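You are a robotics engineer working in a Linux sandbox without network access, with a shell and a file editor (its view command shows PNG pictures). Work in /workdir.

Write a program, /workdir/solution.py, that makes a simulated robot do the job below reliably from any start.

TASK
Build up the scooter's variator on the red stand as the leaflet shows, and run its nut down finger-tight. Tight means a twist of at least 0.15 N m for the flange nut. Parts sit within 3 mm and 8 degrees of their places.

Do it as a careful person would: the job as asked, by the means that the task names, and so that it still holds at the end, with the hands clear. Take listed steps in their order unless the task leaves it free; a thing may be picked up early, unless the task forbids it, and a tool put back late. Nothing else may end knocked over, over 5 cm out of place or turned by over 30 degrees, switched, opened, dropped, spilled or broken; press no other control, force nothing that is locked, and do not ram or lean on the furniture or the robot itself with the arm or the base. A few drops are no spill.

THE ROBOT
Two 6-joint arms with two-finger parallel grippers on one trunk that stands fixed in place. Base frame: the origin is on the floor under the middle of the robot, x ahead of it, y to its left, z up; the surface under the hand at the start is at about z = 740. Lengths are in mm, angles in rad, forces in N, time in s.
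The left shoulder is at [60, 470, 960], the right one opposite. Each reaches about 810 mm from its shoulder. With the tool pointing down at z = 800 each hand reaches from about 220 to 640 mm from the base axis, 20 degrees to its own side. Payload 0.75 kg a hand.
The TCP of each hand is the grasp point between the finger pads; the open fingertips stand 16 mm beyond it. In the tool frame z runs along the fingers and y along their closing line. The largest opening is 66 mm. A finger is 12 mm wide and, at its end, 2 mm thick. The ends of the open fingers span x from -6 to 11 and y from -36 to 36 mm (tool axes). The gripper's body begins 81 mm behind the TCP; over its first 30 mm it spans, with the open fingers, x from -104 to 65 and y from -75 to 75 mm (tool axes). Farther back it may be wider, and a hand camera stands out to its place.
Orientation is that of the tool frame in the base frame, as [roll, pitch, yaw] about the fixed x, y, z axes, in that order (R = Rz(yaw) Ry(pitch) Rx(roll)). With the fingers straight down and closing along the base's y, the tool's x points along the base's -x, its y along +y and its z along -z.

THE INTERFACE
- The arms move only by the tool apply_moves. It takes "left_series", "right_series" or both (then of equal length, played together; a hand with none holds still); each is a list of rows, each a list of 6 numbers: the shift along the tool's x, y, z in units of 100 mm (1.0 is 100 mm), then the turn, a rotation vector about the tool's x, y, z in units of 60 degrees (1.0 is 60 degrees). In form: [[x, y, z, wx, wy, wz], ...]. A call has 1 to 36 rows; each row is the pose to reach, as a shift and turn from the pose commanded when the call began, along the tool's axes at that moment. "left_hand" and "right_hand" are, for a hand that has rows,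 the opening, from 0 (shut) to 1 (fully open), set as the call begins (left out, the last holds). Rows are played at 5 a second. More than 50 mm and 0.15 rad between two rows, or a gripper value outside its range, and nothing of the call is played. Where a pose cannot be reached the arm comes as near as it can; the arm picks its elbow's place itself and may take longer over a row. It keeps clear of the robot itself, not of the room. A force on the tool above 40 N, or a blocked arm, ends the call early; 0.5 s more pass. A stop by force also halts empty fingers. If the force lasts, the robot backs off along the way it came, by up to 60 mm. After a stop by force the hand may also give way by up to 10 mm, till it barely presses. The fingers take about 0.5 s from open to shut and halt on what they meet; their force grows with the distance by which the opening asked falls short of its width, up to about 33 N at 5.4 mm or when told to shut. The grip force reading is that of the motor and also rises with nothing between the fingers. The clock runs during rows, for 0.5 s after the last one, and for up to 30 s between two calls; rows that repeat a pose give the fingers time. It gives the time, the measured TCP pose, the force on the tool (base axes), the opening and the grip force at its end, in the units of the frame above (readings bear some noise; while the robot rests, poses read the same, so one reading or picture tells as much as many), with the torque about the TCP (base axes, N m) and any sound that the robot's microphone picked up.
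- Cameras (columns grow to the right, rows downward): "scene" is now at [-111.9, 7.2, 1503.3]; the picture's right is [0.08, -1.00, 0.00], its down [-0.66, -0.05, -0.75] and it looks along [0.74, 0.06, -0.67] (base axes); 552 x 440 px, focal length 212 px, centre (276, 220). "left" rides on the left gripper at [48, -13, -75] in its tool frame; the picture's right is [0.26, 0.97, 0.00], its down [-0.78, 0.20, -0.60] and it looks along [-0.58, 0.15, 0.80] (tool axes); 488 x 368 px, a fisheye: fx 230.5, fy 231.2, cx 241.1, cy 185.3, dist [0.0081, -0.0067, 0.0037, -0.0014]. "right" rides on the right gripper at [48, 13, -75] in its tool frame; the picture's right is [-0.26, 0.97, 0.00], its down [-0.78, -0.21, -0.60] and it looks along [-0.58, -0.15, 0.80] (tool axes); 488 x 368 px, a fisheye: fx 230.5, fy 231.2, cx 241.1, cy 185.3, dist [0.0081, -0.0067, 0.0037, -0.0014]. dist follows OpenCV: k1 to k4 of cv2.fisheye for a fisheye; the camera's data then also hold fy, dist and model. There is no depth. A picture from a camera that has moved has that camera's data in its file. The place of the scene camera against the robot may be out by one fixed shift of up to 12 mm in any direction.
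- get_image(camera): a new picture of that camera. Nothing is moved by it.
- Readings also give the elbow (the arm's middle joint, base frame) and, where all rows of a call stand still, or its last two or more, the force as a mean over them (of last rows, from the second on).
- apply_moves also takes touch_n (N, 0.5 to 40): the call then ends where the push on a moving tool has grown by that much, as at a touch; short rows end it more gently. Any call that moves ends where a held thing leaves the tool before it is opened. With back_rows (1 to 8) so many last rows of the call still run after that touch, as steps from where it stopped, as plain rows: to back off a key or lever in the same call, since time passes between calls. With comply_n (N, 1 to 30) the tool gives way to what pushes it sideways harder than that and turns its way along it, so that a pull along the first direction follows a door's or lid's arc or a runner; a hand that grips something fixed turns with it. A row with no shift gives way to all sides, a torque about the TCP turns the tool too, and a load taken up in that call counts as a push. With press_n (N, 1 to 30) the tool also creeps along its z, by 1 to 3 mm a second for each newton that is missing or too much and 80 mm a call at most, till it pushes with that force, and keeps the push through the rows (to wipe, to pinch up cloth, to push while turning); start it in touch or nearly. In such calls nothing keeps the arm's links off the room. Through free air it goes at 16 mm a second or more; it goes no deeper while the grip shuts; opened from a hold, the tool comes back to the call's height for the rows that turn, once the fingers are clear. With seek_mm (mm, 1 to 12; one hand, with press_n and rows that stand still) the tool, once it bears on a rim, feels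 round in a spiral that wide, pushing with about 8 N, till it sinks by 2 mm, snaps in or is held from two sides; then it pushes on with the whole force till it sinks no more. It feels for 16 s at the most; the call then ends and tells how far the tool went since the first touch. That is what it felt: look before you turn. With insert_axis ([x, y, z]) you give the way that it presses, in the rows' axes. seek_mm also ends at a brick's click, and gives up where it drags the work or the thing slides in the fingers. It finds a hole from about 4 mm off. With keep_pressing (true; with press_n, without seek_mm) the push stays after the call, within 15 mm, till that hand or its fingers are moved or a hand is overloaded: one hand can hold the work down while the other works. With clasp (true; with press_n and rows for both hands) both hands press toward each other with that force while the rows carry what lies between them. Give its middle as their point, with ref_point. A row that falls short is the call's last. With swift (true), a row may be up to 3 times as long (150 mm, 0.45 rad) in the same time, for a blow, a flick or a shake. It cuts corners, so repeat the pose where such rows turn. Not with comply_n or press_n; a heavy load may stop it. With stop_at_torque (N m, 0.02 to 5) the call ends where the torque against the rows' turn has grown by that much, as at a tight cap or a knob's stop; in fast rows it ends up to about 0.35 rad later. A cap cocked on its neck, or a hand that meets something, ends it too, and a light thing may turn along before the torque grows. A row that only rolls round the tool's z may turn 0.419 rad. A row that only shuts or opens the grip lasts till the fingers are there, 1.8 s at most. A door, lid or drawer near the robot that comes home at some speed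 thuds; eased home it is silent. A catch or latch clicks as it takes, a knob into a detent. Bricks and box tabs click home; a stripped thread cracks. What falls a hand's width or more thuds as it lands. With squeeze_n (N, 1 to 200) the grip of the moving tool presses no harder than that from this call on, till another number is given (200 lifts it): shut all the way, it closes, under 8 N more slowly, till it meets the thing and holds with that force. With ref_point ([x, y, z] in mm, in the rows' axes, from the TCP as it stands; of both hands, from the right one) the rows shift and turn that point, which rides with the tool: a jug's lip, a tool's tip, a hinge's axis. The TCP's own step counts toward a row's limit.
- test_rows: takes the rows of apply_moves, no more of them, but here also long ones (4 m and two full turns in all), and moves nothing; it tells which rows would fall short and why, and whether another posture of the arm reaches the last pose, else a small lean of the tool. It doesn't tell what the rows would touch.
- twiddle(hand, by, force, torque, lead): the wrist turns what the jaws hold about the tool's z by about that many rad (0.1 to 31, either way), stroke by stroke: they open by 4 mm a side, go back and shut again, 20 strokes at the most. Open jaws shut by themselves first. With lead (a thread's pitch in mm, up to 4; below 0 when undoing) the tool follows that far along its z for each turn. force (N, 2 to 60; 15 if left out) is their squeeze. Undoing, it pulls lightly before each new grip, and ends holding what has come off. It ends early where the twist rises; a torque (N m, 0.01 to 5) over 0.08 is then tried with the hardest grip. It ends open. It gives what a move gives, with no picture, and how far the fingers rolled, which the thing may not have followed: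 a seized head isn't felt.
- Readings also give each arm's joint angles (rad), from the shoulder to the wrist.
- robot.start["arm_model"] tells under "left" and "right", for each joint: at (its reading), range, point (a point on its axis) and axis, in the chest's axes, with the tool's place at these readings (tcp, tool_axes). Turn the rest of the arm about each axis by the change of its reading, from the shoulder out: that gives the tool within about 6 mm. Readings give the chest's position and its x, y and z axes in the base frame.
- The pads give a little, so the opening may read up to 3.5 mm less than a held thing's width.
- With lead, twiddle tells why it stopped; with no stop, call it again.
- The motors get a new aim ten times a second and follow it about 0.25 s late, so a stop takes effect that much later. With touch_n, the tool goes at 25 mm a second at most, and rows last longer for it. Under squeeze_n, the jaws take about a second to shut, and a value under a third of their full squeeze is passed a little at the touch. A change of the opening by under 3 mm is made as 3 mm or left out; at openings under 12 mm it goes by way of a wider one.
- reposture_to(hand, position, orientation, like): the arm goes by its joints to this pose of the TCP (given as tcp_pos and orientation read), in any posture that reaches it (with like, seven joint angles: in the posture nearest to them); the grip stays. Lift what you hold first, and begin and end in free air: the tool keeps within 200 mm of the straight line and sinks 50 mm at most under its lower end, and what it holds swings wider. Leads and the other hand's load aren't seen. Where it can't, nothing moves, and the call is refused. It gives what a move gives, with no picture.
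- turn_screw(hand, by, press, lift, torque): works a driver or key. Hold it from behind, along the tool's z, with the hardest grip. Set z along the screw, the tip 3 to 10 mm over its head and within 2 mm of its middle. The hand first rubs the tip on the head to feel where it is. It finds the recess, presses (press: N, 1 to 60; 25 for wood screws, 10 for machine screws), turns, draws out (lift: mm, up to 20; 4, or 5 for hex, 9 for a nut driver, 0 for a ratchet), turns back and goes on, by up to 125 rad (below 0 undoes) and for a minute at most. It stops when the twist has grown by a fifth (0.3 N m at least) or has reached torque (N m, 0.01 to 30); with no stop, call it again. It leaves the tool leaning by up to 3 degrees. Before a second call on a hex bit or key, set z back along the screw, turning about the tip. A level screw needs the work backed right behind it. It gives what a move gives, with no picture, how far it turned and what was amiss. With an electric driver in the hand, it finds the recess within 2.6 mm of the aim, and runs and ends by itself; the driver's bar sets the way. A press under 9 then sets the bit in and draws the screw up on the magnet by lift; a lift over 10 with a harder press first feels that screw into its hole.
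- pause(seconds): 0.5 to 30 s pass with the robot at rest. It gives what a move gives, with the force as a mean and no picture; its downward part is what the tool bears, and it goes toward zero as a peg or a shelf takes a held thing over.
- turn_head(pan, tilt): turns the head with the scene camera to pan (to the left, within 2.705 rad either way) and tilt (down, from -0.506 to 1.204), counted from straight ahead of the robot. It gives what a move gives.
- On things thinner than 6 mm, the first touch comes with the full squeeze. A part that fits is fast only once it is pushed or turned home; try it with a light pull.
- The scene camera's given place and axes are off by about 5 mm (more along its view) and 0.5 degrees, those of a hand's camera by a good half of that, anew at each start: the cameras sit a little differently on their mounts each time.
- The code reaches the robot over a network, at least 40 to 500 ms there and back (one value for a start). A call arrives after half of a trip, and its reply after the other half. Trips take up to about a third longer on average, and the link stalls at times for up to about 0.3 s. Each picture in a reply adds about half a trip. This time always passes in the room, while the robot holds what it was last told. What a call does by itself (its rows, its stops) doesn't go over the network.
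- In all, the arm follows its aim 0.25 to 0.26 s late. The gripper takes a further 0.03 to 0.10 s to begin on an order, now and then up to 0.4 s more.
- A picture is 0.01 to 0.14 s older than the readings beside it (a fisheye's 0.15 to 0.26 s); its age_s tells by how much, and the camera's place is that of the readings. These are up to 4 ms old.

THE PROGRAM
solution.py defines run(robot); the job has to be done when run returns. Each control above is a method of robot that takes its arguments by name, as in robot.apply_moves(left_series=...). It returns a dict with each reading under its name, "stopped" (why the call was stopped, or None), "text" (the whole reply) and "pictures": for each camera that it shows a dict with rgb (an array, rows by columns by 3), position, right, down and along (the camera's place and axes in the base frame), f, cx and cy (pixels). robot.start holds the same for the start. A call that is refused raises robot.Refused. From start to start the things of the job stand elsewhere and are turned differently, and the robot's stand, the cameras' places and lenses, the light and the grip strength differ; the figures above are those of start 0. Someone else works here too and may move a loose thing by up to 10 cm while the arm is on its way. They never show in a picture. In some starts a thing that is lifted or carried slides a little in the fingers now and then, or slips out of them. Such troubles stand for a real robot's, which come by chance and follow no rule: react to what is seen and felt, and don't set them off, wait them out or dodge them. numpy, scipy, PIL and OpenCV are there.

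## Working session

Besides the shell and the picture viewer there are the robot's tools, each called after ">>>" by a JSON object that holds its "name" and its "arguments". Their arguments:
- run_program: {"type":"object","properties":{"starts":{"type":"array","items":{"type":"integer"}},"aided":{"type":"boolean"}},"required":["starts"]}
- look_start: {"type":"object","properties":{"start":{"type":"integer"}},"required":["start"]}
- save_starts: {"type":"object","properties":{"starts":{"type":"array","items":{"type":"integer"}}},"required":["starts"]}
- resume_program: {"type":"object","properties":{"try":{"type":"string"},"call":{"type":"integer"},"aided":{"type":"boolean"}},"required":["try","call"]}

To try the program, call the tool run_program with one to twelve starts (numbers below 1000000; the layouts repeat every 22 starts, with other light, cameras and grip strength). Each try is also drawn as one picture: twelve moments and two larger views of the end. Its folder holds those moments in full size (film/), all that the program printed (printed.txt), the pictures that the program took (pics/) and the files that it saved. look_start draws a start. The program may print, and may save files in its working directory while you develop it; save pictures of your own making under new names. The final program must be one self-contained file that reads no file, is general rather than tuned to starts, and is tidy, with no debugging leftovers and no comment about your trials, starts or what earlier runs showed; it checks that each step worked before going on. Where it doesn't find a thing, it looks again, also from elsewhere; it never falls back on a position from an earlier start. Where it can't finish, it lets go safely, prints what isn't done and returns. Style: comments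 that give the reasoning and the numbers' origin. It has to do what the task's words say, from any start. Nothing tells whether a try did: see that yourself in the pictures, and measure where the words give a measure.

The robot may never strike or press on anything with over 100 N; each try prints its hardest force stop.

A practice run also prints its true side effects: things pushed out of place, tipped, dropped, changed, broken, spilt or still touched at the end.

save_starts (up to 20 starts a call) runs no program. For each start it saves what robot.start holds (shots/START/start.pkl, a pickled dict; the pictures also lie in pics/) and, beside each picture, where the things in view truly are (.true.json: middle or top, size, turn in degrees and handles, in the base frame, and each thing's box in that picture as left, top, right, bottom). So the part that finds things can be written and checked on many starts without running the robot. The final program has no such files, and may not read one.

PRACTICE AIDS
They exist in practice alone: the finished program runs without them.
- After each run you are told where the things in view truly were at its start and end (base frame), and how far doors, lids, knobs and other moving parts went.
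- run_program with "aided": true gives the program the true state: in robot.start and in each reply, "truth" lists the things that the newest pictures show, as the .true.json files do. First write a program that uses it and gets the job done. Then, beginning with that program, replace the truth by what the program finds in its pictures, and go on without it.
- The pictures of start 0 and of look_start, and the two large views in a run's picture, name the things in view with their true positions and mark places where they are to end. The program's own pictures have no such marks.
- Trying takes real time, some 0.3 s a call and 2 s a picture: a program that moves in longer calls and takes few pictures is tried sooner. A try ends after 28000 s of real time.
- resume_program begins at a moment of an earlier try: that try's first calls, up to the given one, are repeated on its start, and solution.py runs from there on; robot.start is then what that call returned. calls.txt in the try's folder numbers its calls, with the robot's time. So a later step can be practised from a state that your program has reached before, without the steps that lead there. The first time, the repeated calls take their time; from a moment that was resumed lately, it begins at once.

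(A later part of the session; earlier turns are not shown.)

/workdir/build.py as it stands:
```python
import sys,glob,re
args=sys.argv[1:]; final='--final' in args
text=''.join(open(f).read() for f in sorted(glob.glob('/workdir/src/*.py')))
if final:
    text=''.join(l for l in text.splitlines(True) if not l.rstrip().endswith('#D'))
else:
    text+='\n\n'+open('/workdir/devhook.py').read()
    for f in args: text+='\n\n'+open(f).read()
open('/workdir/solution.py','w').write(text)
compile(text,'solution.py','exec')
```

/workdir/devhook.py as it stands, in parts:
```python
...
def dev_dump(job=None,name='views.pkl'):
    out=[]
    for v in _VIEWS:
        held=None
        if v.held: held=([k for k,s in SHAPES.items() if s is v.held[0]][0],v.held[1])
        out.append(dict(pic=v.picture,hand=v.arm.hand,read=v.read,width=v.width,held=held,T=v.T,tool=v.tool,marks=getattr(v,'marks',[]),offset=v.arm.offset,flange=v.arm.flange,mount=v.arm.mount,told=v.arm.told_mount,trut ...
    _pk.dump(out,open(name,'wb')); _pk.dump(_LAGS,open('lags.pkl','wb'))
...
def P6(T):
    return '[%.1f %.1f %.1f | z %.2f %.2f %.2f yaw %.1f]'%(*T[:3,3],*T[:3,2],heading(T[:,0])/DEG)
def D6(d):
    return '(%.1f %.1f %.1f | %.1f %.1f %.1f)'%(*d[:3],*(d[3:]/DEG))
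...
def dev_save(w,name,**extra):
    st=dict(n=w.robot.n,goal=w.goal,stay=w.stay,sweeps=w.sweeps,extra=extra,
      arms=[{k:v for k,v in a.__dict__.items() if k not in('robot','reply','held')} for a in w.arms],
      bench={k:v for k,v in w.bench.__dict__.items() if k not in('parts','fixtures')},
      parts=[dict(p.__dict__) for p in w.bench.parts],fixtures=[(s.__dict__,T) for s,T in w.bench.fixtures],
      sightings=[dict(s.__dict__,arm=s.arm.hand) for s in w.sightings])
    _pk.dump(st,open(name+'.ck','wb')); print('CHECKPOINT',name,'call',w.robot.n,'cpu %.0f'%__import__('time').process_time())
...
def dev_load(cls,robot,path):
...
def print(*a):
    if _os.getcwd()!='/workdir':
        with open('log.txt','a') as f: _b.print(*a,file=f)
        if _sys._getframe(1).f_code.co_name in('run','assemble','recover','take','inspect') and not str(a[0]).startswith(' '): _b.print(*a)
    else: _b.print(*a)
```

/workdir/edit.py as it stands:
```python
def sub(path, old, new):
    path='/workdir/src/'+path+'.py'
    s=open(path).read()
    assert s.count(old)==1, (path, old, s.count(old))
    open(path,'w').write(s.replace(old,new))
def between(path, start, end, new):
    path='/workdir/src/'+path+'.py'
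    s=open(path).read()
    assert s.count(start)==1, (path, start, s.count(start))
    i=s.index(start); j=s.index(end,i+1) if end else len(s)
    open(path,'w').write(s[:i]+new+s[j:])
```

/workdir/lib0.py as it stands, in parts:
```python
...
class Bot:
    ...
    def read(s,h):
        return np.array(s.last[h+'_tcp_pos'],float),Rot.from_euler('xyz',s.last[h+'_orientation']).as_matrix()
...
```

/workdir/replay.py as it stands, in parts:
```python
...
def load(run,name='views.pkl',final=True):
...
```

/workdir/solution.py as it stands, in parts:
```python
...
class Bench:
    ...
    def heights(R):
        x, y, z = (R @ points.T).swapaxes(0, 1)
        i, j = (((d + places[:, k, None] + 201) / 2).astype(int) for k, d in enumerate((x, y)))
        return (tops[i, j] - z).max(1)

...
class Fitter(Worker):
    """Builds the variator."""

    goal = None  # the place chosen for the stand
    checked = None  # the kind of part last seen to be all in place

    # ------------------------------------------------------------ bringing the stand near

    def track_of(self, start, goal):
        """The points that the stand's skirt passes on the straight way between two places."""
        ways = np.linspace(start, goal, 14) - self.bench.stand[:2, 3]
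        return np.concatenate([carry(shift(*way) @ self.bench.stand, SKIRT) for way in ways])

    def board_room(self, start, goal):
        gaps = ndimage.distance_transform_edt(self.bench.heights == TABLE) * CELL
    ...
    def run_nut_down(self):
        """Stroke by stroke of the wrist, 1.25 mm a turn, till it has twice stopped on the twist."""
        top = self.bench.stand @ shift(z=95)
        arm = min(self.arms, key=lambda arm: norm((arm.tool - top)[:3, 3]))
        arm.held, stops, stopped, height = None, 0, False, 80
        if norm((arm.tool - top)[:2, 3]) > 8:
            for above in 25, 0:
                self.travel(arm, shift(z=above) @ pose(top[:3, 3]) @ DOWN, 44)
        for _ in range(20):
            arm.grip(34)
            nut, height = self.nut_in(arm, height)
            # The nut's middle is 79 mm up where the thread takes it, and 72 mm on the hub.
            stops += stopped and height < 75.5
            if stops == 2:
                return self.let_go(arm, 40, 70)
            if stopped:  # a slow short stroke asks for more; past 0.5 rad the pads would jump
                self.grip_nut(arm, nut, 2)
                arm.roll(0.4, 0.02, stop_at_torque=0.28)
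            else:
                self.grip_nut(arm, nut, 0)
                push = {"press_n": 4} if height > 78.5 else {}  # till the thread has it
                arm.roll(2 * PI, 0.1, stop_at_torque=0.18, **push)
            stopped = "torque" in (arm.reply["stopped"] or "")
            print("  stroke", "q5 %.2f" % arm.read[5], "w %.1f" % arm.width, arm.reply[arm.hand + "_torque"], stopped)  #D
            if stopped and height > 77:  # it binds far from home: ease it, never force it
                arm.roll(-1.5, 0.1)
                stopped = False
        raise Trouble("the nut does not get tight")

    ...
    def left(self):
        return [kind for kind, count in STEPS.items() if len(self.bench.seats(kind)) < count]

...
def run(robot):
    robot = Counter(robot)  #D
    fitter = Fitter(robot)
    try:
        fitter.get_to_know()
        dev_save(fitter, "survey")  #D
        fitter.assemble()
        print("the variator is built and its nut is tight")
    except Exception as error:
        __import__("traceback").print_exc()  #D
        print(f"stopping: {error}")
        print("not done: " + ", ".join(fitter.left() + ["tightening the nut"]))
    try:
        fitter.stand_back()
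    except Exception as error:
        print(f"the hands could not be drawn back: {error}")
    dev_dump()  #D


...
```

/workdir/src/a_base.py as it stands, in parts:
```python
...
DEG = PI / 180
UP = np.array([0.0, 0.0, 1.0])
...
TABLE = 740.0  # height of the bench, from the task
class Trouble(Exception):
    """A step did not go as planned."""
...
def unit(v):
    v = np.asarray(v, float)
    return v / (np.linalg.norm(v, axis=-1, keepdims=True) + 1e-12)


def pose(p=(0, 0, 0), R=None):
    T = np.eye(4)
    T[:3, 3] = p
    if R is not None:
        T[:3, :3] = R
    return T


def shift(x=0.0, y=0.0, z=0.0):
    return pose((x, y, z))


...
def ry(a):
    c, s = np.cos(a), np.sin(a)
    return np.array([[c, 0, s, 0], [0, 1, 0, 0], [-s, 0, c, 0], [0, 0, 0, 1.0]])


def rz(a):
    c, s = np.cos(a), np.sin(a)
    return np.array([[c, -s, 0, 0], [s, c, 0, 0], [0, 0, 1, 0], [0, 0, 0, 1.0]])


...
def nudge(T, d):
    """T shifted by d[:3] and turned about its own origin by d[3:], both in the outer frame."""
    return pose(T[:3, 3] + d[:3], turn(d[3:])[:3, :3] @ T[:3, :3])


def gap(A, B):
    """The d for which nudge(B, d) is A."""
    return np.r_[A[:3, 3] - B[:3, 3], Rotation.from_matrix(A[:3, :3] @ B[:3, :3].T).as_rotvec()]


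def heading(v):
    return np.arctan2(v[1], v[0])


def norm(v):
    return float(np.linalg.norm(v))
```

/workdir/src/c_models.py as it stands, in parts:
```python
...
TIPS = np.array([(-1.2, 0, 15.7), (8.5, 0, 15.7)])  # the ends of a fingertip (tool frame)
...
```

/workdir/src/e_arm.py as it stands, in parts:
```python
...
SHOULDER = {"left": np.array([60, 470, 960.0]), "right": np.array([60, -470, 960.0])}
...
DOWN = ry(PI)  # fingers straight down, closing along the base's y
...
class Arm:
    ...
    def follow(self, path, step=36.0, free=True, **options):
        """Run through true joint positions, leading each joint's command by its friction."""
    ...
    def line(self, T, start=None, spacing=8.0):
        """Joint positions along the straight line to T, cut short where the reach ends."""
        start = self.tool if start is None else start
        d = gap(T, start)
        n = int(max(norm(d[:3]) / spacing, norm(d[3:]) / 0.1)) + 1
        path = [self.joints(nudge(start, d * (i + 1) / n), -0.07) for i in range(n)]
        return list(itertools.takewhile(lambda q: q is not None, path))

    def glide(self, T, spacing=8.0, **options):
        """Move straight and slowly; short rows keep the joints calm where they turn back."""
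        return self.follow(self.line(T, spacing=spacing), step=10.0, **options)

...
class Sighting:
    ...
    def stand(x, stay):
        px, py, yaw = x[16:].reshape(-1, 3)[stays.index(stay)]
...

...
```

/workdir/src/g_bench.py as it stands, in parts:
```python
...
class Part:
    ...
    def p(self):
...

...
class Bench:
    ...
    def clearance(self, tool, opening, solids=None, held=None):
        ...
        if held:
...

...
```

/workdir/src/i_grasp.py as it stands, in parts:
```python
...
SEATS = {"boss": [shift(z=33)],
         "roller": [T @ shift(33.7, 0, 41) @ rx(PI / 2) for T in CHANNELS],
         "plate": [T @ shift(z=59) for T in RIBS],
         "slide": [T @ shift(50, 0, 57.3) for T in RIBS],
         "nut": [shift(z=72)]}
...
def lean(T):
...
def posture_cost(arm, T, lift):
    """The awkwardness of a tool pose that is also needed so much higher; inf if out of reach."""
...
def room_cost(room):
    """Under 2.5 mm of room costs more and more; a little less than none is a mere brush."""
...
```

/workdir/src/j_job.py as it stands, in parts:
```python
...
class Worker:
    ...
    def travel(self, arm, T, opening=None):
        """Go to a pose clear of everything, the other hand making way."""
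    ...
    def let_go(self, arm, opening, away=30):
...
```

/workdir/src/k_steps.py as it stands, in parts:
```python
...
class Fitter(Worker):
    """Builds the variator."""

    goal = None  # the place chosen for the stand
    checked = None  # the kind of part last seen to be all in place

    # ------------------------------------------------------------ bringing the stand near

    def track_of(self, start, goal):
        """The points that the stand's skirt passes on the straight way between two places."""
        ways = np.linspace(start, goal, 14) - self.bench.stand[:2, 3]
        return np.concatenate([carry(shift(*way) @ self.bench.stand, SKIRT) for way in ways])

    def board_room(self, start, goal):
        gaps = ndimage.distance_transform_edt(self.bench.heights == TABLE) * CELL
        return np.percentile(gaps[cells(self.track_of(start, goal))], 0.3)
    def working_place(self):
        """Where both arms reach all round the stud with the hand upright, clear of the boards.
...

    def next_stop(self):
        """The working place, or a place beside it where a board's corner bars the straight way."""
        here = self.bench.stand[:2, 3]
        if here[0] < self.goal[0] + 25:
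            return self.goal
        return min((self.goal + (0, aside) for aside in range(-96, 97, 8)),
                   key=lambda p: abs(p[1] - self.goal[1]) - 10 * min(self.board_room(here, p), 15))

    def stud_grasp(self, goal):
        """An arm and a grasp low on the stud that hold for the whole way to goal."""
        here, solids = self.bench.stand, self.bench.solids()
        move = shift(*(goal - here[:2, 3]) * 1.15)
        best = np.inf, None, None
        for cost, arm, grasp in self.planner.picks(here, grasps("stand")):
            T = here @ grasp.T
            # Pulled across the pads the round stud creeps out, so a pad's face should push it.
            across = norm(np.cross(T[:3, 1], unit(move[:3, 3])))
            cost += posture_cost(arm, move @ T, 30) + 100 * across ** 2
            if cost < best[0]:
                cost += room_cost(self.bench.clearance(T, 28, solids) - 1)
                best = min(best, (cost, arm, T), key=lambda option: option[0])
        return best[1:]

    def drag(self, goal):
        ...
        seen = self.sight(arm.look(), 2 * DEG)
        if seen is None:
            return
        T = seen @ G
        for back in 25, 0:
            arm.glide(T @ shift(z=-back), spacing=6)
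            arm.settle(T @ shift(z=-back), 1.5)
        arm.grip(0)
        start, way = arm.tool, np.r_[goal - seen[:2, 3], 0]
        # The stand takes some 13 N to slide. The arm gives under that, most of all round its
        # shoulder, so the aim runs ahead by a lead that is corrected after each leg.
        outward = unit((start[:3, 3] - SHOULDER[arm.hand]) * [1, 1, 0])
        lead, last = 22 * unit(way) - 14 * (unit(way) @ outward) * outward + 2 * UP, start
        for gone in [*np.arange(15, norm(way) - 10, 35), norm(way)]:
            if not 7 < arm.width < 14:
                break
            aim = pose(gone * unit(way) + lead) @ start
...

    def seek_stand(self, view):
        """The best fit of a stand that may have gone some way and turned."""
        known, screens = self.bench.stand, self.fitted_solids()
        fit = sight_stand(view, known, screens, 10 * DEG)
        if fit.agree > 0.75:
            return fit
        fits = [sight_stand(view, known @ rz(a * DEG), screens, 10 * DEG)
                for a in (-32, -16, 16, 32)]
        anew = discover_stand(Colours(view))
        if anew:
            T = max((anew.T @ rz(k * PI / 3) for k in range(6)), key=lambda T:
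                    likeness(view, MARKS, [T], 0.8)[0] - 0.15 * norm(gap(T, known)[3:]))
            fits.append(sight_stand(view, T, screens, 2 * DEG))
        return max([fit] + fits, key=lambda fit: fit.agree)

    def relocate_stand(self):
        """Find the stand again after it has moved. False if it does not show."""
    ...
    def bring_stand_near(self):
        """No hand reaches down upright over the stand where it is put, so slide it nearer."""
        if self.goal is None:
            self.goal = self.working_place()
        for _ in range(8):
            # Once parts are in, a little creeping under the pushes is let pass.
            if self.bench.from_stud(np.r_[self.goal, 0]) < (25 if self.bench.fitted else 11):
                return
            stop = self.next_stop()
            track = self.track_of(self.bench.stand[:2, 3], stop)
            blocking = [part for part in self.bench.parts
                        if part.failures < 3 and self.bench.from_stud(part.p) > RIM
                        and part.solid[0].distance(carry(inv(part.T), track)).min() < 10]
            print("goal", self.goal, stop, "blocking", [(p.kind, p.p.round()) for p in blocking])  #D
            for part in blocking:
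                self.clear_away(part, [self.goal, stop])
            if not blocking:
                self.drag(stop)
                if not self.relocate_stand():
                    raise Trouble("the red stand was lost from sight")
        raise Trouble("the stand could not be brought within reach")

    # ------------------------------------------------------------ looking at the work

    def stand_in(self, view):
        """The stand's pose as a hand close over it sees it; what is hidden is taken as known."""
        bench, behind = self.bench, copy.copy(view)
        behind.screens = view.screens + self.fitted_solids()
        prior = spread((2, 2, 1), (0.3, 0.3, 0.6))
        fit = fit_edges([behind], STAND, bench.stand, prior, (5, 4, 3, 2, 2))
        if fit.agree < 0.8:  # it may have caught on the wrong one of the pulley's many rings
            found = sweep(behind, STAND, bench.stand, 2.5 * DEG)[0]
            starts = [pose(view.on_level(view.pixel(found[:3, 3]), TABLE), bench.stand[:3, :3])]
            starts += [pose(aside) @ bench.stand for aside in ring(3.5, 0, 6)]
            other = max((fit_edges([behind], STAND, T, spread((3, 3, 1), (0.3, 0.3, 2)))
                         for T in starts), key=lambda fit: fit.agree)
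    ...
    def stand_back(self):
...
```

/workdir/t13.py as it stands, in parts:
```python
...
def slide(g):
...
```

```bash
cd /workdir && for d in runs/034* runs/039* runs/040*; do echo $d; grep -h "^drag" $d/log.txt | tr '\n' ';'; echo; done; grep -h "drag" runs/040_start238/log.txt; tail -30 runs/040_start238/log.txt | cut -c1-200; tail -30 runs/040_start238/calls.txt | cut -c1-160
```

```text
runs/034_start220
drag left [335.  18.] lean 10;
runs/034_start221
drag left [335.  26.] lean 25;
runs/034_start222
drag right [335. -38.] lean 15;drag right [335.  18.] lean 5;
runs/034_start223
drag left [335.  18.] lean 20;
runs/034_start224
drag left [335.  50.] lean 45;drag left [335.  18.] lean 0;
runs/034_start225
drag left [335.  18.] lean 30;
runs/034_start226
drag left [335.  18.] lean 10;
runs/034_start227
drag right [335.   2.] lean 5;drag right [335.  18.] lean 5;
runs/039_start228
drag left [335.  18.] lean 50;
runs/039_start229
drag left [335.  50.] lean 20;drag left [335.  26.] lean 0;drag left [335.  18.] lean 0;
runs/039_start230
drag right [335.  18.] lean 25;
runs/039_start231
drag right [335.  18.] lean 50;
runs/039_start232
drag right [335.   2.] lean 25;drag left [335.  18.] lean 0;
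runs/039_start233
drag left [335.  58.] lean 20;drag left [335.  18.] lean 0;
runs/039_start234
drag left [335.  18.] lean 50;
runs/040_start235
drag right [335.  18.] lean 30;
runs/040_start236
drag right [335.  18.] lean 25;
runs/040_start237
drag left [335.  18.] lean 15;
runs/040_start238
drag left [335.  34.] lean 50;drag left [335.  18.] lean 0;
runs/040_start239
drag right [335.   2.] lean 5;drag right [335.  18.] lean 0;
runs/040_start240
drag left [335.  10.] lean 45;drag left [335.  18.] lean 0;
runs/040_start241
drag left [335.  18.] lean 15;
drag left [335.  34.] lean 50
  drag behind [-1.4 -6.8 -0. ] [27.8, -10.0, -10.7] (-13.6 7.1 0.4 | 0.1 -0.0 2.3)
  drag behind [-8.2 -8.3 -0. ] [25.2, -2.8, -9.1] (-41.8 9.1 0.5 | 0.2 -0.2 3.5)
  drag behind [-3.3 -2.8 -0. ] [23.8, -0.5, -8.0] (-81.7 4.1 0.6 | 0.3 -0.0 3.6)
  drag behind [ 0.2  1.9 -0. ] [21.7, -1.7, -8.9] (-120.1 -0.0 0.5 | 0.0 -0.1 3.4)
  drag behind [ 0.7  2.7 -0. ] [22.1, -3.0, -9.6] (-155.7 -0.3 0.6 | 0.2 -0.1 3.5)
  drag behind [ 0.5  3.  -0. ] [19.9, -3.5, -9.2] (-190.5 0.0 0.9 | 0.1 -0.1 3.5)
  drag behind [-0.2  3.  -0. ] [20.8, -5.0, -10.0] (-224.7 0.6 0.8 | 0.2 0.1 3.4)
  drag behind [ 1.9  2.4 -0. ] [19.3, -4.4, -11.1] (-251.5 1.5 1.0 | 0.3 0.1 3.4)
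drag left [335.  18.] lean 0
  drag behind [-2.9 -2.2 -0. ] [-9.9, 31.6, 4.2] (1.9 -9.0 0.1 | 1.7 -0.1 1.0)
  then (-0.9 0.8 9.2 | 0.0 -0.1 0.1) aim 9.5 [-5.5, -9.7, 2.3]
  stand in 126 right 0.89 250 (0.8 0.6 1.3 | 0.3 -0.0 0.4)
  nut 0.67 [-0.3 -0.1 80.3 | z -0.01 -0.00 1.00 yaw -162.5]
  stroke q5 2.87 w 18.2 [0.18, -0.14, 0.07] False
  stand in 127 right 0.85 250 (1.0 0.8 1.3 | 0.3 -0.0 0.3)
  nut 0.71 [-0.3 -0.2 79.2 | z -0.02 0.01 1.00 yaw -164.1]
  stroke q5 2.87 w 18.2 [-0.08, 0.24, 0.02] False
  stand in 128 right 0.88 253 (0.8 0.7 1.4 | 0.3 -0.1 0.2)
  nut 0.69 [-0.3 -0.1 78.2 | z -0.02 0.01 1.00 yaw -161.8]
  stroke q5 2.87 w 18.2 [-0.06, 0.28, 0.03] False
  stand in 129 right 0.92 245 (0.4 0.2 1.2 | 0.3 -0.1 0.1)
  nut 0.67 [-0.2 -0.0 77.1 | z -0.02 0.01 1.00 yaw -163.0]
  stroke q5 2.87 w 18.2 [0.03, 0.13, 0.07] False
  stand in 130 right 0.93 236 (0.2 -1.2 1.5 | 0.3 -0.1 -0.1)
  nut 0.63 [-0.4 -0.1 76.2 | z -0.01 0.00 1.00 yaw -162.0]
  stroke q5 2.87 w 18.2 [0.48, -0.16, 0.01] False
  stand in 131 right 0.93 235 (-0.0 -1.2 1.2 | 0.3 -0.1 -0.2)
  nut 0.69 [-0.5 -0.0 75.2 | z -0.01 0.01 1.00 yaw -162.1]
  stroke q5 2.88 w 18.2 [-0.11, 0.34, 0.05] False
  stand in 132 right 0.90 232 (-0.2 -1.0 1.1 | 0.3 -0.1 -0.1)
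  nut 0.65 [-0.2 -0.0 73.9 | z -0.01 0.00 1.00 yaw -160.4]
right arm stopped: stopped in row 11 (right hand): the torque grew by the amount asked; the commanded pose is now the measured one
  stroke q5 1.33 w 18.2 [0.13, -0.14, -0.18] True
  stand in 133 right 0.87 248 (-1.4 -1.3 1.0 | -0.1 -0.1 -0.4)
  nut 0.42 [0.2 -0.4 73.6 | z 0.01 -0.01 1.00 yaw -72.0]
right arm stopped: stopped in row 7 (right hand): the torque grew by the amount asked; the commanded pose is now the measured one
  stroke q5 -1.76 w 18.2 [-0.33, 0.25, -0.01] True
  stand in 134 right 0.86 262 (1.0 -2.2 1.4 | 0.1 -0.1 0.1)
  nut 0.58 [-0.1 -0.1 73.3 | z 0.02 0.00 1.00 yaw 102.5]
the variator is built and its nut is tight
495 1066.0 s apply_moves
496 1067.2 s apply_moves
497 1074.5 s apply_moves
498 1080.2 s apply_moves
499 1081.4 s apply_moves
500 1081.4 s get_image
501 1086.3 s apply_moves
502 1091.5 s apply_moves
503 1092.9 s apply_moves
504 1094.2 s apply_moves
505 1095.2 s apply_moves
506 1096.3 s apply_moves
507 1102.5 s apply_moves
508 1106.0 s apply_moves
509 1106.7 s reposture_to
510 1107.9 s apply_moves
511 1108.0 s get_image
512 1112.8 s apply_moves
513 1115.0 s apply_moves
514 1116.1 s apply_moves
515 1119.1 s apply_moves
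516 1119.9 s reposture_to
517 1121.1 s apply_moves
518 1121.1 s get_image
519 1122.7 s apply_moves
520 1125.7 s apply_moves
521 1126.6 s apply_moves
522 1127.6 s apply_moves
523 1132.8 s apply_moves
524 1134.2 s apply_moves
```

View /workdir/start0/pics/000_scene.png

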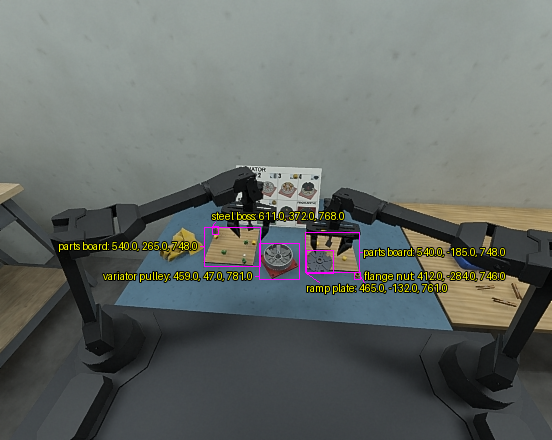

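```bash
cd /workdir && cp -r src src_v7 && cat edit.py && cat > /tmp/ed.py <<'EOF'
exec(open('/workdir/edit.py').read())
sub('k_steps','''    goal = None  # the place chosen for the stand
''','''    home = None  # the stand's pose as it was found
    goal = None  # the place chosen for it to be worked at
''')
sub('k_steps','''    # ------------------------------------------------------------ bringing the stand near
''','''    # ------------------------------------------------------------ moving the stand
''')
between('k_steps','''    def next_stop(self):''','''    def stud_grasp(self, goal):''','''    def beside(self, near, far):
        """The place at or beside a near one from which the way to a far one clears the boards."""
        return min((near + (0, aside) for aside in range(-96, 97, 8)),
                   key=lambda p: abs(p[1] - near[1]) - 10 * min(self.board_room(far, p), 15))

    def haul(self, arm, end):
        """Move the tool to end in a straight line, and the stand with it; then let go."""
        start = arm.tool
        way = gap(end, start)
        length, along = norm(way[:3]), unit(way[:3])
        # The stand takes some 13 N to slide. The arm gives under that, most of all round its
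        # shoulder, so the aim runs ahead by a lead that is corrected after each leg.
        outward = unit((start[:3, 3] - SHOULDER[arm.hand]) * [1, 1, 0])
        lead, last = 22 * along - 14 * (along @ outward) * outward + 2 * UP, start
        for gone in [*np.arange(15, length - 10, 35), length]:
            due = nudge(start, way * gone / length)
            arm.follow(arm.line(pose(lead) @ due, last, spacing=6), free=False)
            behind = (due - arm.tool)[:3, 3] * [1, 1, 0]
            print("  drag behind", behind, arm.reply[arm.hand + "_wrist_force"], D6(gap(arm.tool, due)))  #D
            if arm.reply["stopped"] or norm(behind) > 22 or arm.width < 7:  # blocked, or lost
                break
            lead, last = lead + 0.7 * behind, pose(lead) @ due
        arm.command_known = False  # anchoring the command anew takes the strain off the arm
        self.bench.stand = pose((arm.tool - start)[:3, 3] * [1, 1, 0]) @ self.bench.stand
        self.let_go(arm, max(arm.width, 30), 60)

''')
between('k_steps','''        start, way = arm.tool, np.r_[goal - seen[:2, 3], 0]''','''    def seek_stand(self, view):''','''        if 7 < arm.width < 14:  # the stud is 12 mm thick
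            self.haul(arm, shift(*(goal - seen[:2, 3])) @ arm.tool)
        else:
            self.let_go(arm, 30, 60)

    def push(self, goal):
        """Push the stand to goal by the pulley's rim, so that nothing built in is touched."""
        here = self.bench.stand[:2, 3]
        along, solids = unit(goal - here), self.bench.solids()

        def astride(centre, swing, tilt):
            """The open fingertips, 66 mm apart, meet the rim 52 mm behind the centre."""
            return (shift(*centre, TABLE + 38) @ rz(heading(along) + swing * DEG) @ shift(x=-52)
                    @ ry(-tilt * DEG) @ DOWN @ pose(-TIPS[0]))

        # Near the robot the hand has to be steep, and far out it has to lean.
        options = []
        for arm, swing, first, last in itertools.product(self.arms, (0, -15, 15), range(5, 46, 5),
                                                         (15, 25, 35, 45)):
            start = astride(here - 10 * along, swing, first)
            cost = posture_cost(arm, start, 40) + abs(swing) + abs(first - 25) + abs(last - 30) / 2
            cost += posture_cost(arm, astride(goal + 20 * along, swing, last), 30)
            if cost < np.inf:
                cost += room_cost(self.bench.clearance(start, 66, solids))
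            options.append((cost, arm, start, astride(goal, swing, last)))
        cost, arm, start, end = min(options, key=lambda option: option[0])
        if cost == np.inf:
            raise Trouble("the stand is out of reach")
        print("push", arm.hand, here, goal, "cost %.0f lean %.0f %.0f" % (cost, lean(start), lean(end)))  #D
        self.travel(arm, shift(z=40) @ start, 66)
        arm.glide(start, spacing=6)
        self.haul(arm, end)

''')
sub('k_steps','''            self.goal = self.working_place()
''','''            self.home, self.goal = self.bench.stand, self.working_place()
''')
sub('k_steps','''            stop = self.next_stop()
            track = self.track_of(self.bench.stand[:2, 3], stop)
''','''            here = self.bench.stand[:2, 3]
            stop = self.goal if here[0] < self.goal[0] + 25 else self.beside(self.goal, here)
            track = self.track_of(here, stop)
''')
sub('k_steps','''        raise Trouble("the stand could not be brought within reach")
''','''        raise Trouble("the stand could not be brought within reach")

    def put_stand_back(self):
        """The task lets things end 5 cm out of place; the stand is brought to within half that."""
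        home = self.home[:2, 3]
        for _ in range(5):
            here = self.bench.stand[:2, 3]
            if norm(home - here) < 25:
                return
            stop = home if self.board_room(here, home) > 3 else self.beside(here, home)
            self.push(stop if norm(stop - here) > 10 else home)
            if not self.relocate_stand():
                raise Trouble("the red stand was lost from sight")
        raise Trouble("the stand does not slide back")
''')
EOF
python3 /tmp/ed.py && python3 build.py && sed -n '/def haul/,/def seek_stand/p' src/k_steps.py | head -120
```

```text
def sub(path, old, new):
    path='/workdir/src/'+path+'.py'
    s=open(path).read()
    assert s.count(old)==1, (path, old, s.count(old))
    open(path,'w').write(s.replace(old,new))
def between(path, start, end, new):
    path='/workdir/src/'+path+'.py'
    s=open(path).read()
    assert s.count(start)==1, (path, start, s.count(start))
    i=s.index(start); j=s.index(end,i+1) if end else len(s)
    open(path,'w').write(s[:i]+new+s[j:])
    def haul(self, arm, end):
        """Move the tool to end in a straight line, and the stand with it; then let go."""
        start = arm.tool
        way = gap(end, start)
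        length, along = norm(way[:3]), unit(way[:3])
        # The stand takes some 13 N to slide. The arm gives under that, most of all round its
        # shoulder, so the aim runs ahead by a lead that is corrected after each leg.
        outward = unit((start[:3, 3] - SHOULDER[arm.hand]) * [1, 1, 0])
        lead, last = 22 * along - 14 * (along @ outward) * outward + 2 * UP, start
        for gone in [*np.arange(15, length - 10, 35), length]:
            due = nudge(start, way * gone / length)
            arm.follow(arm.line(pose(lead) @ due, last, spacing=6), free=False)
            behind = (due - arm.tool)[:3, 3] * [1, 1, 0]
            print("  drag behind", behind, arm.reply[arm.hand + "_wrist_force"], D6(gap(arm.tool, due)))  #D
            if arm.reply["stopped"] or norm(behind) > 22 or arm.width < 7:  # blocked, or lost
                break
            lead, last = lead + 0.7 * behind, pose(lead) @ due
        arm.command_known = False  # anchoring the command anew takes the strain off the arm
        self.bench.stand = pose((arm.tool - start)[:3, 3] * [1, 1, 0]) @ self.bench.stand
        self.let_go(arm, max(arm.width, 30), 60)

    def stud_grasp(self, goal):
        """An arm and a grasp low on the stud that hold for the whole way to goal."""
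        here, solids = self.bench.stand, self.bench.solids()
        move = shift(*(goal - here[:2, 3]) * 1.15)
        best = np.inf, None, None
        for cost, arm, grasp in self.planner.picks(here, grasps("stand")):
            T = here @ grasp.T
            # Pulled across the pads the round stud creeps out, so a pad's face should push it.
            across = norm(np.cross(T[:3, 1], unit(move[:3, 3])))
            cost += posture_cost(arm, move @ T, 30) + 100 * across ** 2
            if cost < best[0]:
                cost += room_cost(self.bench.clearance(T, 28, solids) - 1)
                best = min(best, (cost, arm, T), key=lambda option: option[0])
        return best[1:]

    def drag(self, goal):
        """Slide the stand by its bare stud, in a straight line to goal."""
        arm, T = self.stud_grasp(goal)
        if arm is None:
            raise Trouble("the stand is out of reach")
        print("drag", arm.hand, goal, "lean %.0f" % lean(T))  #D
        G = inv(self.bench.stand) @ T
        self.travel(arm, T @ shift(z=-55), 28)
        seen = self.sight(arm.look(), 2 * DEG)
        if seen is None:
            return
        T = seen @ G
        for back in 25, 0:
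            arm.glide(T @ shift(z=-back), spacing=6)
            arm.settle(T @ shift(z=-back), 1.5)
        arm.grip(0)
        if 7 < arm.width < 14:  # the stud is 12 mm thick
            self.haul(arm, shift(*(goal - seen[:2, 3])) @ arm.tool)
        else:
            self.let_go(arm, 30, 60)

    def push(self, goal):
        """Push the stand to goal by the pulley's rim, so that nothing built in is touched."""
        here = self.bench.stand[:2, 3]
        along, solids = unit(goal - here), self.bench.solids()

        def astride(centre, swing, tilt):
            """The open fingertips, 66 mm apart, meet the rim 52 mm behind the centre."""
            return (shift(*centre, TABLE + 38) @ rz(heading(along) + swing * DEG) @ shift(x=-52)
                    @ ry(-tilt * DEG) @ DOWN @ pose(-TIPS[0]))

        # Near the robot the hand has to be steep, and far out it has to lean.
        options = []
        for arm, swing, first, last in itertools.product(self.arms, (0, -15, 15), range(5, 46, 5),
                                                         (15, 25, 35, 45)):
            start = astride(here - 10 * along, swing, first)
            cost = posture_cost(arm, start, 40) + abs(swing) + abs(first - 25) + abs(last - 30) / 2
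            cost += posture_cost(arm, astride(goal + 20 * along, swing, last), 30)
            if cost < np.inf:
                cost += room_cost(self.bench.clearance(start, 66, solids))
            options.append((cost, arm, start, astride(goal, swing, last)))
        cost, arm, start, end = min(options, key=lambda option: option[0])
        if cost == np.inf:
            raise Trouble("the stand is out of reach")
        print("push", arm.hand, here, goal, "cost %.0f lean %.0f %.0f" % (cost, lean(start), lean(end)))  #D
        self.travel(arm, shift(z=40) @ start, 66)
        arm.glide(start, spacing=6)
        self.haul(arm, end)

    def seek_stand(self, view):
```

```bash
cd /workdir && cat > /tmp/ed.py <<'EOF'
exec(open('/workdir/edit.py').read())
sub('k_steps','''    checked = None  # the kind of part last seen to be all in place
''','''    checked = None  # the kind of part last seen to be all in place
    tight = False
''')
sub('k_steps','''            if stops == 2:
                return self.let_go(arm, 40, 70)
''','''            if stops == 2:
                self.tight = True
                return self.let_go(arm, 40, 70)
''')
sub('k_steps','''        print("the variator is built and its nut is tight")
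''','''        print("the variator is built and its nut is tight")
        fitter.put_stand_back()
        print("the stand is back in its place")
''')
sub('k_steps','''        print("not done: " + ", ".join(fitter.left() + ["tightening the nut"]))
''','''        undone = fitter.left() + ["tightening the nut"] * (not fitter.tight)
        print("not done: " + ", ".join(undone + ["putting the stand back"] * len(fitter.stays)))
''')
sub('k_steps','''["putting the stand back"] * len(fitter.stays)))''','''["putting the stand back"] * (fitter.stay > 0)))''')
EOF
python3 /tmp/ed.py && sed -i "s/st=dict(n=w.robot.n,goal=w.goal,/st=dict(n=w.robot.n,goal=w.goal,home=w.home,/; s/w.goal=st.get(\"goal\");/w.goal=st.get(\"goal\"); w.home=st.get(\"home\");/" devhook.py && python3 build.py && cat > t62.py <<'EOF'
import importlib.util, sys, types, pickle
spec=importlib.util.spec_from_file_location('S','/workdir/solution.py'); S=importlib.util.module_from_spec(spec); spec.loader.exec_module(S)
import numpy as np, time
class R: 
    start={}; 
w=S.dev_load(S.Fitter,R(),'/workdir/runs/040_start238/slide3.ck')
w.bench.heights[:]=S.TABLE
class Stop(Exception): pass
def tr(*a): raise Stop
w.travel=tr
for here in (328,18),(335,-18),(348,25):
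  for goal in (460,47),(480,-76),(595,33),(600,0),(610,110),(560,-110),(here[0],here[1]+50),(here[0],here[1]-60):
    w.bench.stand=S.shift(*here,740)
    t=time.time()
    try: w.push(np.array(goal,float))
    except Stop: pass
    except S.Trouble as e: print(here,goal,e)
print(time.time()-t)
EOF
python3 t62.py
```

```text
push left [328.  18.] [460.  47.] cost 17 lean 15 25
push left [328.  18.] [480. -76.] cost 12 lean 20 35
push left [328.  18.] [595.  33.] cost 25 lean 15 35
push left [328.  18.] [600.   0.] cost 31 lean 15 45
push left [328.  18.] [610. 110.] cost 23 lean 15 35
push right [328.  18.] [ 560. -110.] cost 26 lean 15 25
push right [328.  18.] [328.  68.] cost 5 lean 25 25
push left [328.  18.] [328. -42.] cost 6 lean 25 25
push right [335. -18.] [460.  47.] cost 10 lean 20 25
push right [335. -18.] [480. -76.] cost 13 lean 20 25
push right [335. -18.] [595.  33.] cost 34 lean 20 35
push right [335. -18.] [600.   0.] cost 31 lean 15 45
push left [335. -18.] [610. 110.] cost 29 lean 20 35
push right [335. -18.] [ 560. -110.] cost 15 lean 20 35
push right [335. -18.] [335.  32.] cost 6 lean 25 25
push left [335. -18.] [335. -78.] cost 5 lean 25 25
push left [348.  25.] [460.  47.] cost 7 lean 25 25
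push left [348.  25.] [480. -76.] cost 7 lean 25 35
push left [348.  25.] [595.  33.] cost 20 lean 20 35
push left [348.  25.] [600.   0.] cost 25 lean 20 45
push left [348.  25.] [610. 110.] cost 14 lean 25 35
push right [348.  25.] [ 560. -110.] cost 25 lean 25 25
push right [348.  25.] [348.  75.] cost 5 lean 25 25
push left [348.  25.] [348. -35.] cost 6 lean 25 25
0.12286686897277832
```

```bash
cd /workdir && cat > exp/e21.py <<'EOF'
def run(robot):
    import glob
    t=robot.start['t']
    name=[n for n in ('040_start238','039_start229') if any(abs(float(l.split()[1])-t)<3 for l in open('/workdir/runs/%s/calls.txt'%n).readlines()[-8:])][0]
    w=dev_load(Fitter,robot,'/workdir/runs/%s/slide3.ck'%name)
    w.home=_pk.load(open('/workdir/runs/%s/survey.ck'%name,'rb'))['bench']['stand']
    for a in w.arms: a.command_known=False
    w.bench.parts=[]; w.bench.fitted.append(('nut',SEATS['nut'][0]))
    try:
        print(w.relocate_stand(), P6(w.bench.stand), P6(w.home))
        w.put_stand_back()
        print(P6(w.bench.stand))
        w.stand_back()
    except Exception:
        __import__("traceback").print_exc()
    dev_dump()
EOF
python3 build.py exp/e21.py; tail -8 runs/039_start229/calls.txt
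```

```text
487 1155.2 s apply_moves
488 1155.3 s get_image
489 1157.1 s apply_moves
490 1160.2 s apply_moves
491 1161.2 s apply_moves
492 1162.3 s apply_moves
493 1167.0 s apply_moves
494 1170.5 s apply_moves
```

>>> {"name": "resume_program", "arguments": {"try": "040_start238", "call": 520}}

```text
start 238: the program ran to its end; ended at 1261 s after 53 calls; force stops 5, the hardest at 40 N; side effects: none; picture: runs/041_start238/film.png
truly, at the start (base frame, mm): variator pulley middle [591.0, 33.0, 781.0], turned -124.0 degrees; steel boss middle [398.0, 225.0, 751.0], turned 88.0 degrees; ramp plate middle [510.0, -150.0, 763.0], turned -90.0 degrees; roller weight middle [460.0, 220.0, 759.0], turned -89.0 degrees; roller weight middle [494.0, -269.0, 759.0], turned 128.0 degrees; roller weight middle [543.0, 232.0, 759.0], turned -77.0 degrees; roller weight middle [531.0, -286.0, 759.0], turned 176.0 degrees; roller weight middle [448.0, 296.0, 759.0], turned 25.0 degrees; roller weight middle [444.0, -287.0, 759.0], turned -100.0 degrees; slide piece middle [446.0, 121.0, 749.0], turned 30.0 degrees; slide piece middle [536.0, 324.0, 758.0], turned 72.0 degrees; slide piece middle [475.0, 343.0, 758.0], turned 80.0 degrees; flange nut middle [422.0, -187.0, 752.0], turned 95.0 degrees; parts board middle [540.0, 265.0, 748.0], turned -90.0 degrees; parts board middle [540.0, -185.0, 748.0], turned -90.0 degrees; duster middle [509.0, 507.0, 759.0], its own corners [[434.0, 565.0, 769.0], [487.0, 512.0, 741.0], [467.0, 449.0, 741.0], [581.0, 580.0, 741.0]], 28% lying open
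truly, at the end (base frame, mm): variator pulley middle [405.0, 15.0, 781.0], turned -122.0 degrees; ramp plate middle [405.0, 14.0, 799.0], turned -123.0 degrees; slide piece middle [382.0, 58.0, 797.0], turned 117.0 degrees; slide piece middle [453.0, 12.0, 797.0], turned -3.0 degrees; slide piece middle [378.0, -27.0, 797.0], turned -122.0 degrees; flange nut middle [405.0, 15.0, 812.0], turned 103.0 degrees; parts board middle [540.0, -185.0, 748.0], turned -90.0 degrees; parts board middle [540.0, 265.0, 748.0], turned -90.0 degrees; leaflet middle [815.0, 93.0, 873.0], turned -92.0 degrees
True [337.4 16.9 740.0 | z 0.00 0.00 1.00 yaw -121.3] [585.6 29.3 740.0 | z 0.00 0.00 1.00 yaw -125.0]
Traceback (most recent call last):
  File "solution.py", line 2734, in run
    w.put_stand_back()
    ~~~~~~~~~~~~~~~~^^
  File "solution.py", line 2307, in put_stand_back
    raise Trouble("the stand does not slide back")
<run_path>.Trouble: the stand does not slide back
```

```bash
cd /workdir && cut -c1-200 runs/041_start238/log.txt | head -60
```

```text
  stand in 0 right 0.86 208 (0.0 -0.0 0.0 | -0.1 -0.0 -0.1)
calibrated [-1.4  0.5 -0.7  2.4  0.8  3.9 -0.2  0.3  0.2 -0.1  0.1 -1.8  2.4 -0.1 -0.4  0. ] rms 0.96 13
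True [337.4 16.9 740.0 | z 0.00 0.00 1.00 yaw -121.3] [585.6 29.3 740.0 | z 0.00 0.00 1.00 yaw -125.0]
push left [337.4  16.9] [585.6  29.3] cost 25 lean 15 35
  drag behind [ 4.8 -1.5  0. ] [-25.2, 22.1, 12.1] (-4.8 1.5 -0.5 | 0.2 1.9 0.8)
left arm stopped: stopped in row 3 (left hand): the force on the tool passed its limit at 40 N (the readings are from after the stop); the commanded pose is now the measured one
  drag behind [37.8  1.4  0. ] [2.3, -5.3, -0.8] (-37.8 -1.4 -1.0 | -0.1 4.6 0.8)
  stand in 1 left 0.85 202 (0.2 -0.2 -0.2 | -0.4 -0.4 0.3)
calibrated [-1.4  0.5 -0.7  2.4  0.8  3.9 -0.2  0.2  0.2 -0.1  0.1 -1.8  2.4 -0.1 -0.4  0. ] rms 0.97 14
push left [340.2  17.6] [585.6  29.3] cost 20 lean 20 35
  drag behind [5.  1.5 0. ] [-23.0, 18.7, 7.6] (-5.0 -1.5 -0.1 | -0.3 1.4 -0.7)
  drag behind [11.2  7.3  0. ] [-27.2, 12.8, 7.0] (-11.2 -7.3 -2.0 | -0.6 2.4 -1.5)
left arm stopped: stopped in row 7 (left hand): the force on the tool passed its limit at 40 N (the readings are from after the stop); the commanded pose is now the measured one
  drag behind [29.4 10.7  0. ] [0.4, -2.4, -0.2] (-29.4 -10.7 -2.9 | -0.7 3.4 -1.9)
  stand in 2 left 0.84 199 (0.1 -0.0 -0.1 | -0.1 -0.2 0.1)
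calibrated [-1.4  0.5 -0.7  2.4  0.8  3.9 -0.2  0.2  0.2 -0.1  0.1 -1.8  2.4 -0.1 -0.4  0. ] rms 0.95 15
push right [387.    9.6] [387.   33.6] cost 6 lean 25 25
  drag behind [0.1 4.  0. ] [-14.8, -32.1, 11.5] (-0.1 -4.0 -2.2 | -1.6 0.8 0.1)
right arm stopped: stopped in row 2 (right hand): the force on the tool passed its limit at 40 N (the readings are from after the stop); the commanded pose is now the measured one
  drag behind [-0.6 18.7  0. ] [7.8, 6.9, -2.0] (0.6 -18.7 -5.7 | -1.9 1.2 0.5)
  stand in 3 right 0.56 196 (-0.6 0.1 1.2 | -0.0 -0.0 -0.0)
calibrated [-1.4  0.5 -0.7  2.4  0.8  3.9 -0.2  0.2  0.2 -0.1  0.1 -1.8  2.4 -0.1 -0.1  0.1] rms 1.24 16
push left [389.5  12. ] [585.6  29.3] cost 16 lean 25 35
  drag behind [ 5.6 -0.3  0. ] [-23.6, 15.1, 13.5] (-5.6 0.3 -2.5 | -0.3 2.0 0.6)
left arm stopped: stopped in row 3 (left hand): the force on the tool passed its limit at 40 N (the readings are from after the stop); the commanded pose is now the measured one
  drag behind [39.7  3.3  0. ] [3.0, -6.3, -0.7] (-39.7 -3.3 -3.7 | -0.5 3.9 0.8)
  stand in 4 left 0.84 198 (-0.1 -0.0 -0.0 | -0.1 0.1 -0.0)
calibrated [-1.4  0.5 -0.7  2.4  0.9  3.9 -0.3  0.2  0.2 -0.1  0.1 -1.8  2.4 -0.1 -0.1  0.1] rms 1.24 17
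push left [390.2  15.7] [585.6  29.3] cost 15 lean 25 35
  drag behind [3.9 0.  0. ] [-24.8, 18.9, 11.4] (-3.9 -0.0 -0.5 | 0.3 1.5 -0.8)
left arm stopped: stopped in row 4 (left hand): the force on the tool passed its limit at 40 N (the readings are from after the stop); the commanded pose is now the measured one
  drag behind [34.1  4.5  0. ] [3.3, -7.5, -1.9] (-34.1 -4.5 -2.7 | -0.3 3.2 -0.5)
  stand in 5 left 0.84 203 (0.0 0.1 0.0 | 0.1 -0.0 -0.0)
calibrated [-1.4  0.5 -0.7  2.4  0.9  3.9 -0.3  0.2  0.2 -0.1  0.1 -1.8  2.4 -0.1 -0.2  0.1] rms 1.22 18
```

View /workdir/runs/041_start238/film.png

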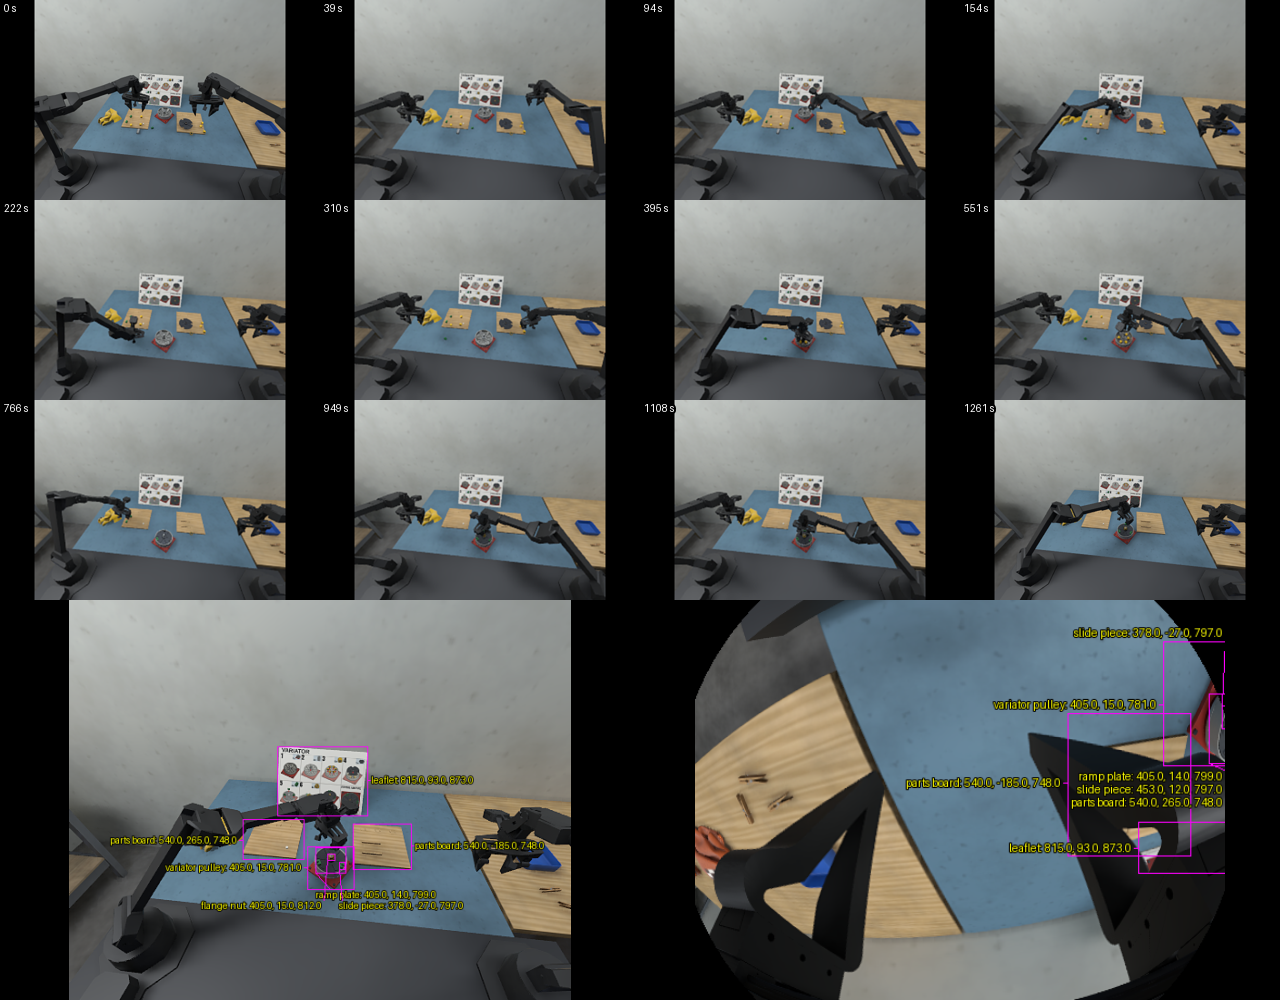

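```bash
cd /workdir && cat > exp/e22.py <<'EOF'
def run(robot):
    name='040_start238'
    w=dev_load(Fitter,robot,'/workdir/runs/%s/slide3.ck'%name)
    w.home=_pk.load(open('/workdir/runs/%s/survey.ck'%name,'rb'))['bench']['stand']
    for a in w.arms: a.command_known=False
    w.bench.parts=[]; w.bench.fitted.append(('nut',SEATS['nut'][0]))
    def haul(arm,end):
        start=arm.tool; way=gap(end,start); length=norm(way[:3]); along=unit(way[:3])
        F=lambda: np.array(arm.reply[arm.hand+'_wrist_force'])
        up=shift(z=70)
        arm.glide(up@start)
        last=up@start
        for gone in range(20,121,20):
            due=up@nudge(start,way*gone/length)
            arm.follow(arm.line(due,last,spacing=2),step=10,free=False); last=due
            print('free',gone,F(),D6(gap(arm.tool,due)))
        arm.glide(up@start); arm.glide(start)
        last=start
        for gone in range(10,200,10):
            due=shift(z=min(gone/8,5))@nudge(start,way*gone/length)
            arm.follow(arm.line(due,last,spacing=1.5),step=10,free=False); last=due
            print('push',gone,F(),'%.1f'%norm(F()),D6(gap(arm.tool,due)),arm.reply[arm.hand+'_torque'],arm.width)
            if arm.reply['stopped']: break
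        arm.command_known=False
        w.bench.stand = pose((arm.tool - start)[:3, 3] * [1, 1, 0]) @ w.bench.stand
        w.let_go(arm,66,60)
    w.haul=haul
    try:
        print(w.relocate_stand(), P6(w.bench.stand), P6(w.home))
        w.push(w.home[:2,3])
        print(w.relocate_stand(),P6(w.bench.stand))
    except Exception:
        __import__("traceback").print_exc()
    dev_dump()
EOF
python3 build.py exp/e22.py
```

```text
(no output)
```

>>> {"name": "resume_program", "arguments": {"try": "040_start238", "call": 520}}

```text
start 238: the program ran to its end; ended at 1225 s after 40 calls; force stops 0; side effects: none; picture: runs/042_start238/film.png
truly, at the start (base frame, mm): variator pulley middle [591.0, 33.0, 781.0], turned -124.0 degrees; steel boss middle [398.0, 225.0, 751.0], turned 88.0 degrees; ramp plate middle [510.0, -150.0, 763.0], turned -90.0 degrees; roller weight middle [460.0, 220.0, 759.0], turned -89.0 degrees; roller weight middle [494.0, -269.0, 759.0], turned 128.0 degrees; roller weight middle [543.0, 232.0, 759.0], turned -77.0 degrees; roller weight middle [531.0, -286.0, 759.0], turned 176.0 degrees; roller weight middle [448.0, 296.0, 759.0], turned 25.0 degrees; roller weight middle [444.0, -287.0, 759.0], turned -100.0 degrees; slide piece middle [446.0, 121.0, 749.0], turned 30.0 degrees; slide piece middle [536.0, 324.0, 758.0], turned 72.0 degrees; slide piece middle [475.0, 343.0, 758.0], turned 80.0 degrees; flange nut middle [422.0, -187.0, 752.0], turned 95.0 degrees; parts board middle [540.0, 265.0, 748.0], turned -90.0 degrees; parts board middle [540.0, -185.0, 748.0], turned -90.0 degrees; duster middle [509.0, 507.0, 759.0], its own corners [[434.0, 565.0, 769.0], [487.0, 512.0, 741.0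], [467.0, 449.0, 741.0], [581.0, 580.0, 741.0]], 28% lying open
truly, at the end (base frame, mm): variator pulley middle [496.0, 6.0, 781.0], turned -125.0 degrees; ramp plate middle [496.0, 6.0, 799.0], turned -127.0 degrees; slide piece middle [476.0, 50.0, 797.0], turned 113.0 degrees; slide piece middle [544.0, 1.0, 797.0], turned -6.0 degrees; slide piece middle [467.0, -34.0, 797.0], turned -125.0 degrees; flange nut middle [496.0, 6.0, 812.0], turned 99.0 degrees; parts board middle [570.0, -207.0, 748.0], turned -96.0 degrees; parts board middle [540.0, 265.0, 748.0], turned -90.0 degrees; leaflet middle [815.0, 93.0, 873.0], turned -92.0 degrees
True [337.6 17.3 740.0 | z 0.00 0.00 1.00 yaw -121.2] [585.6 29.3 740.0 | z 0.00 0.00 1.00 yaw -125.0]
True [491.2 3.6 740.0 | z 0.00 0.00 1.00 yaw -126.3]
```

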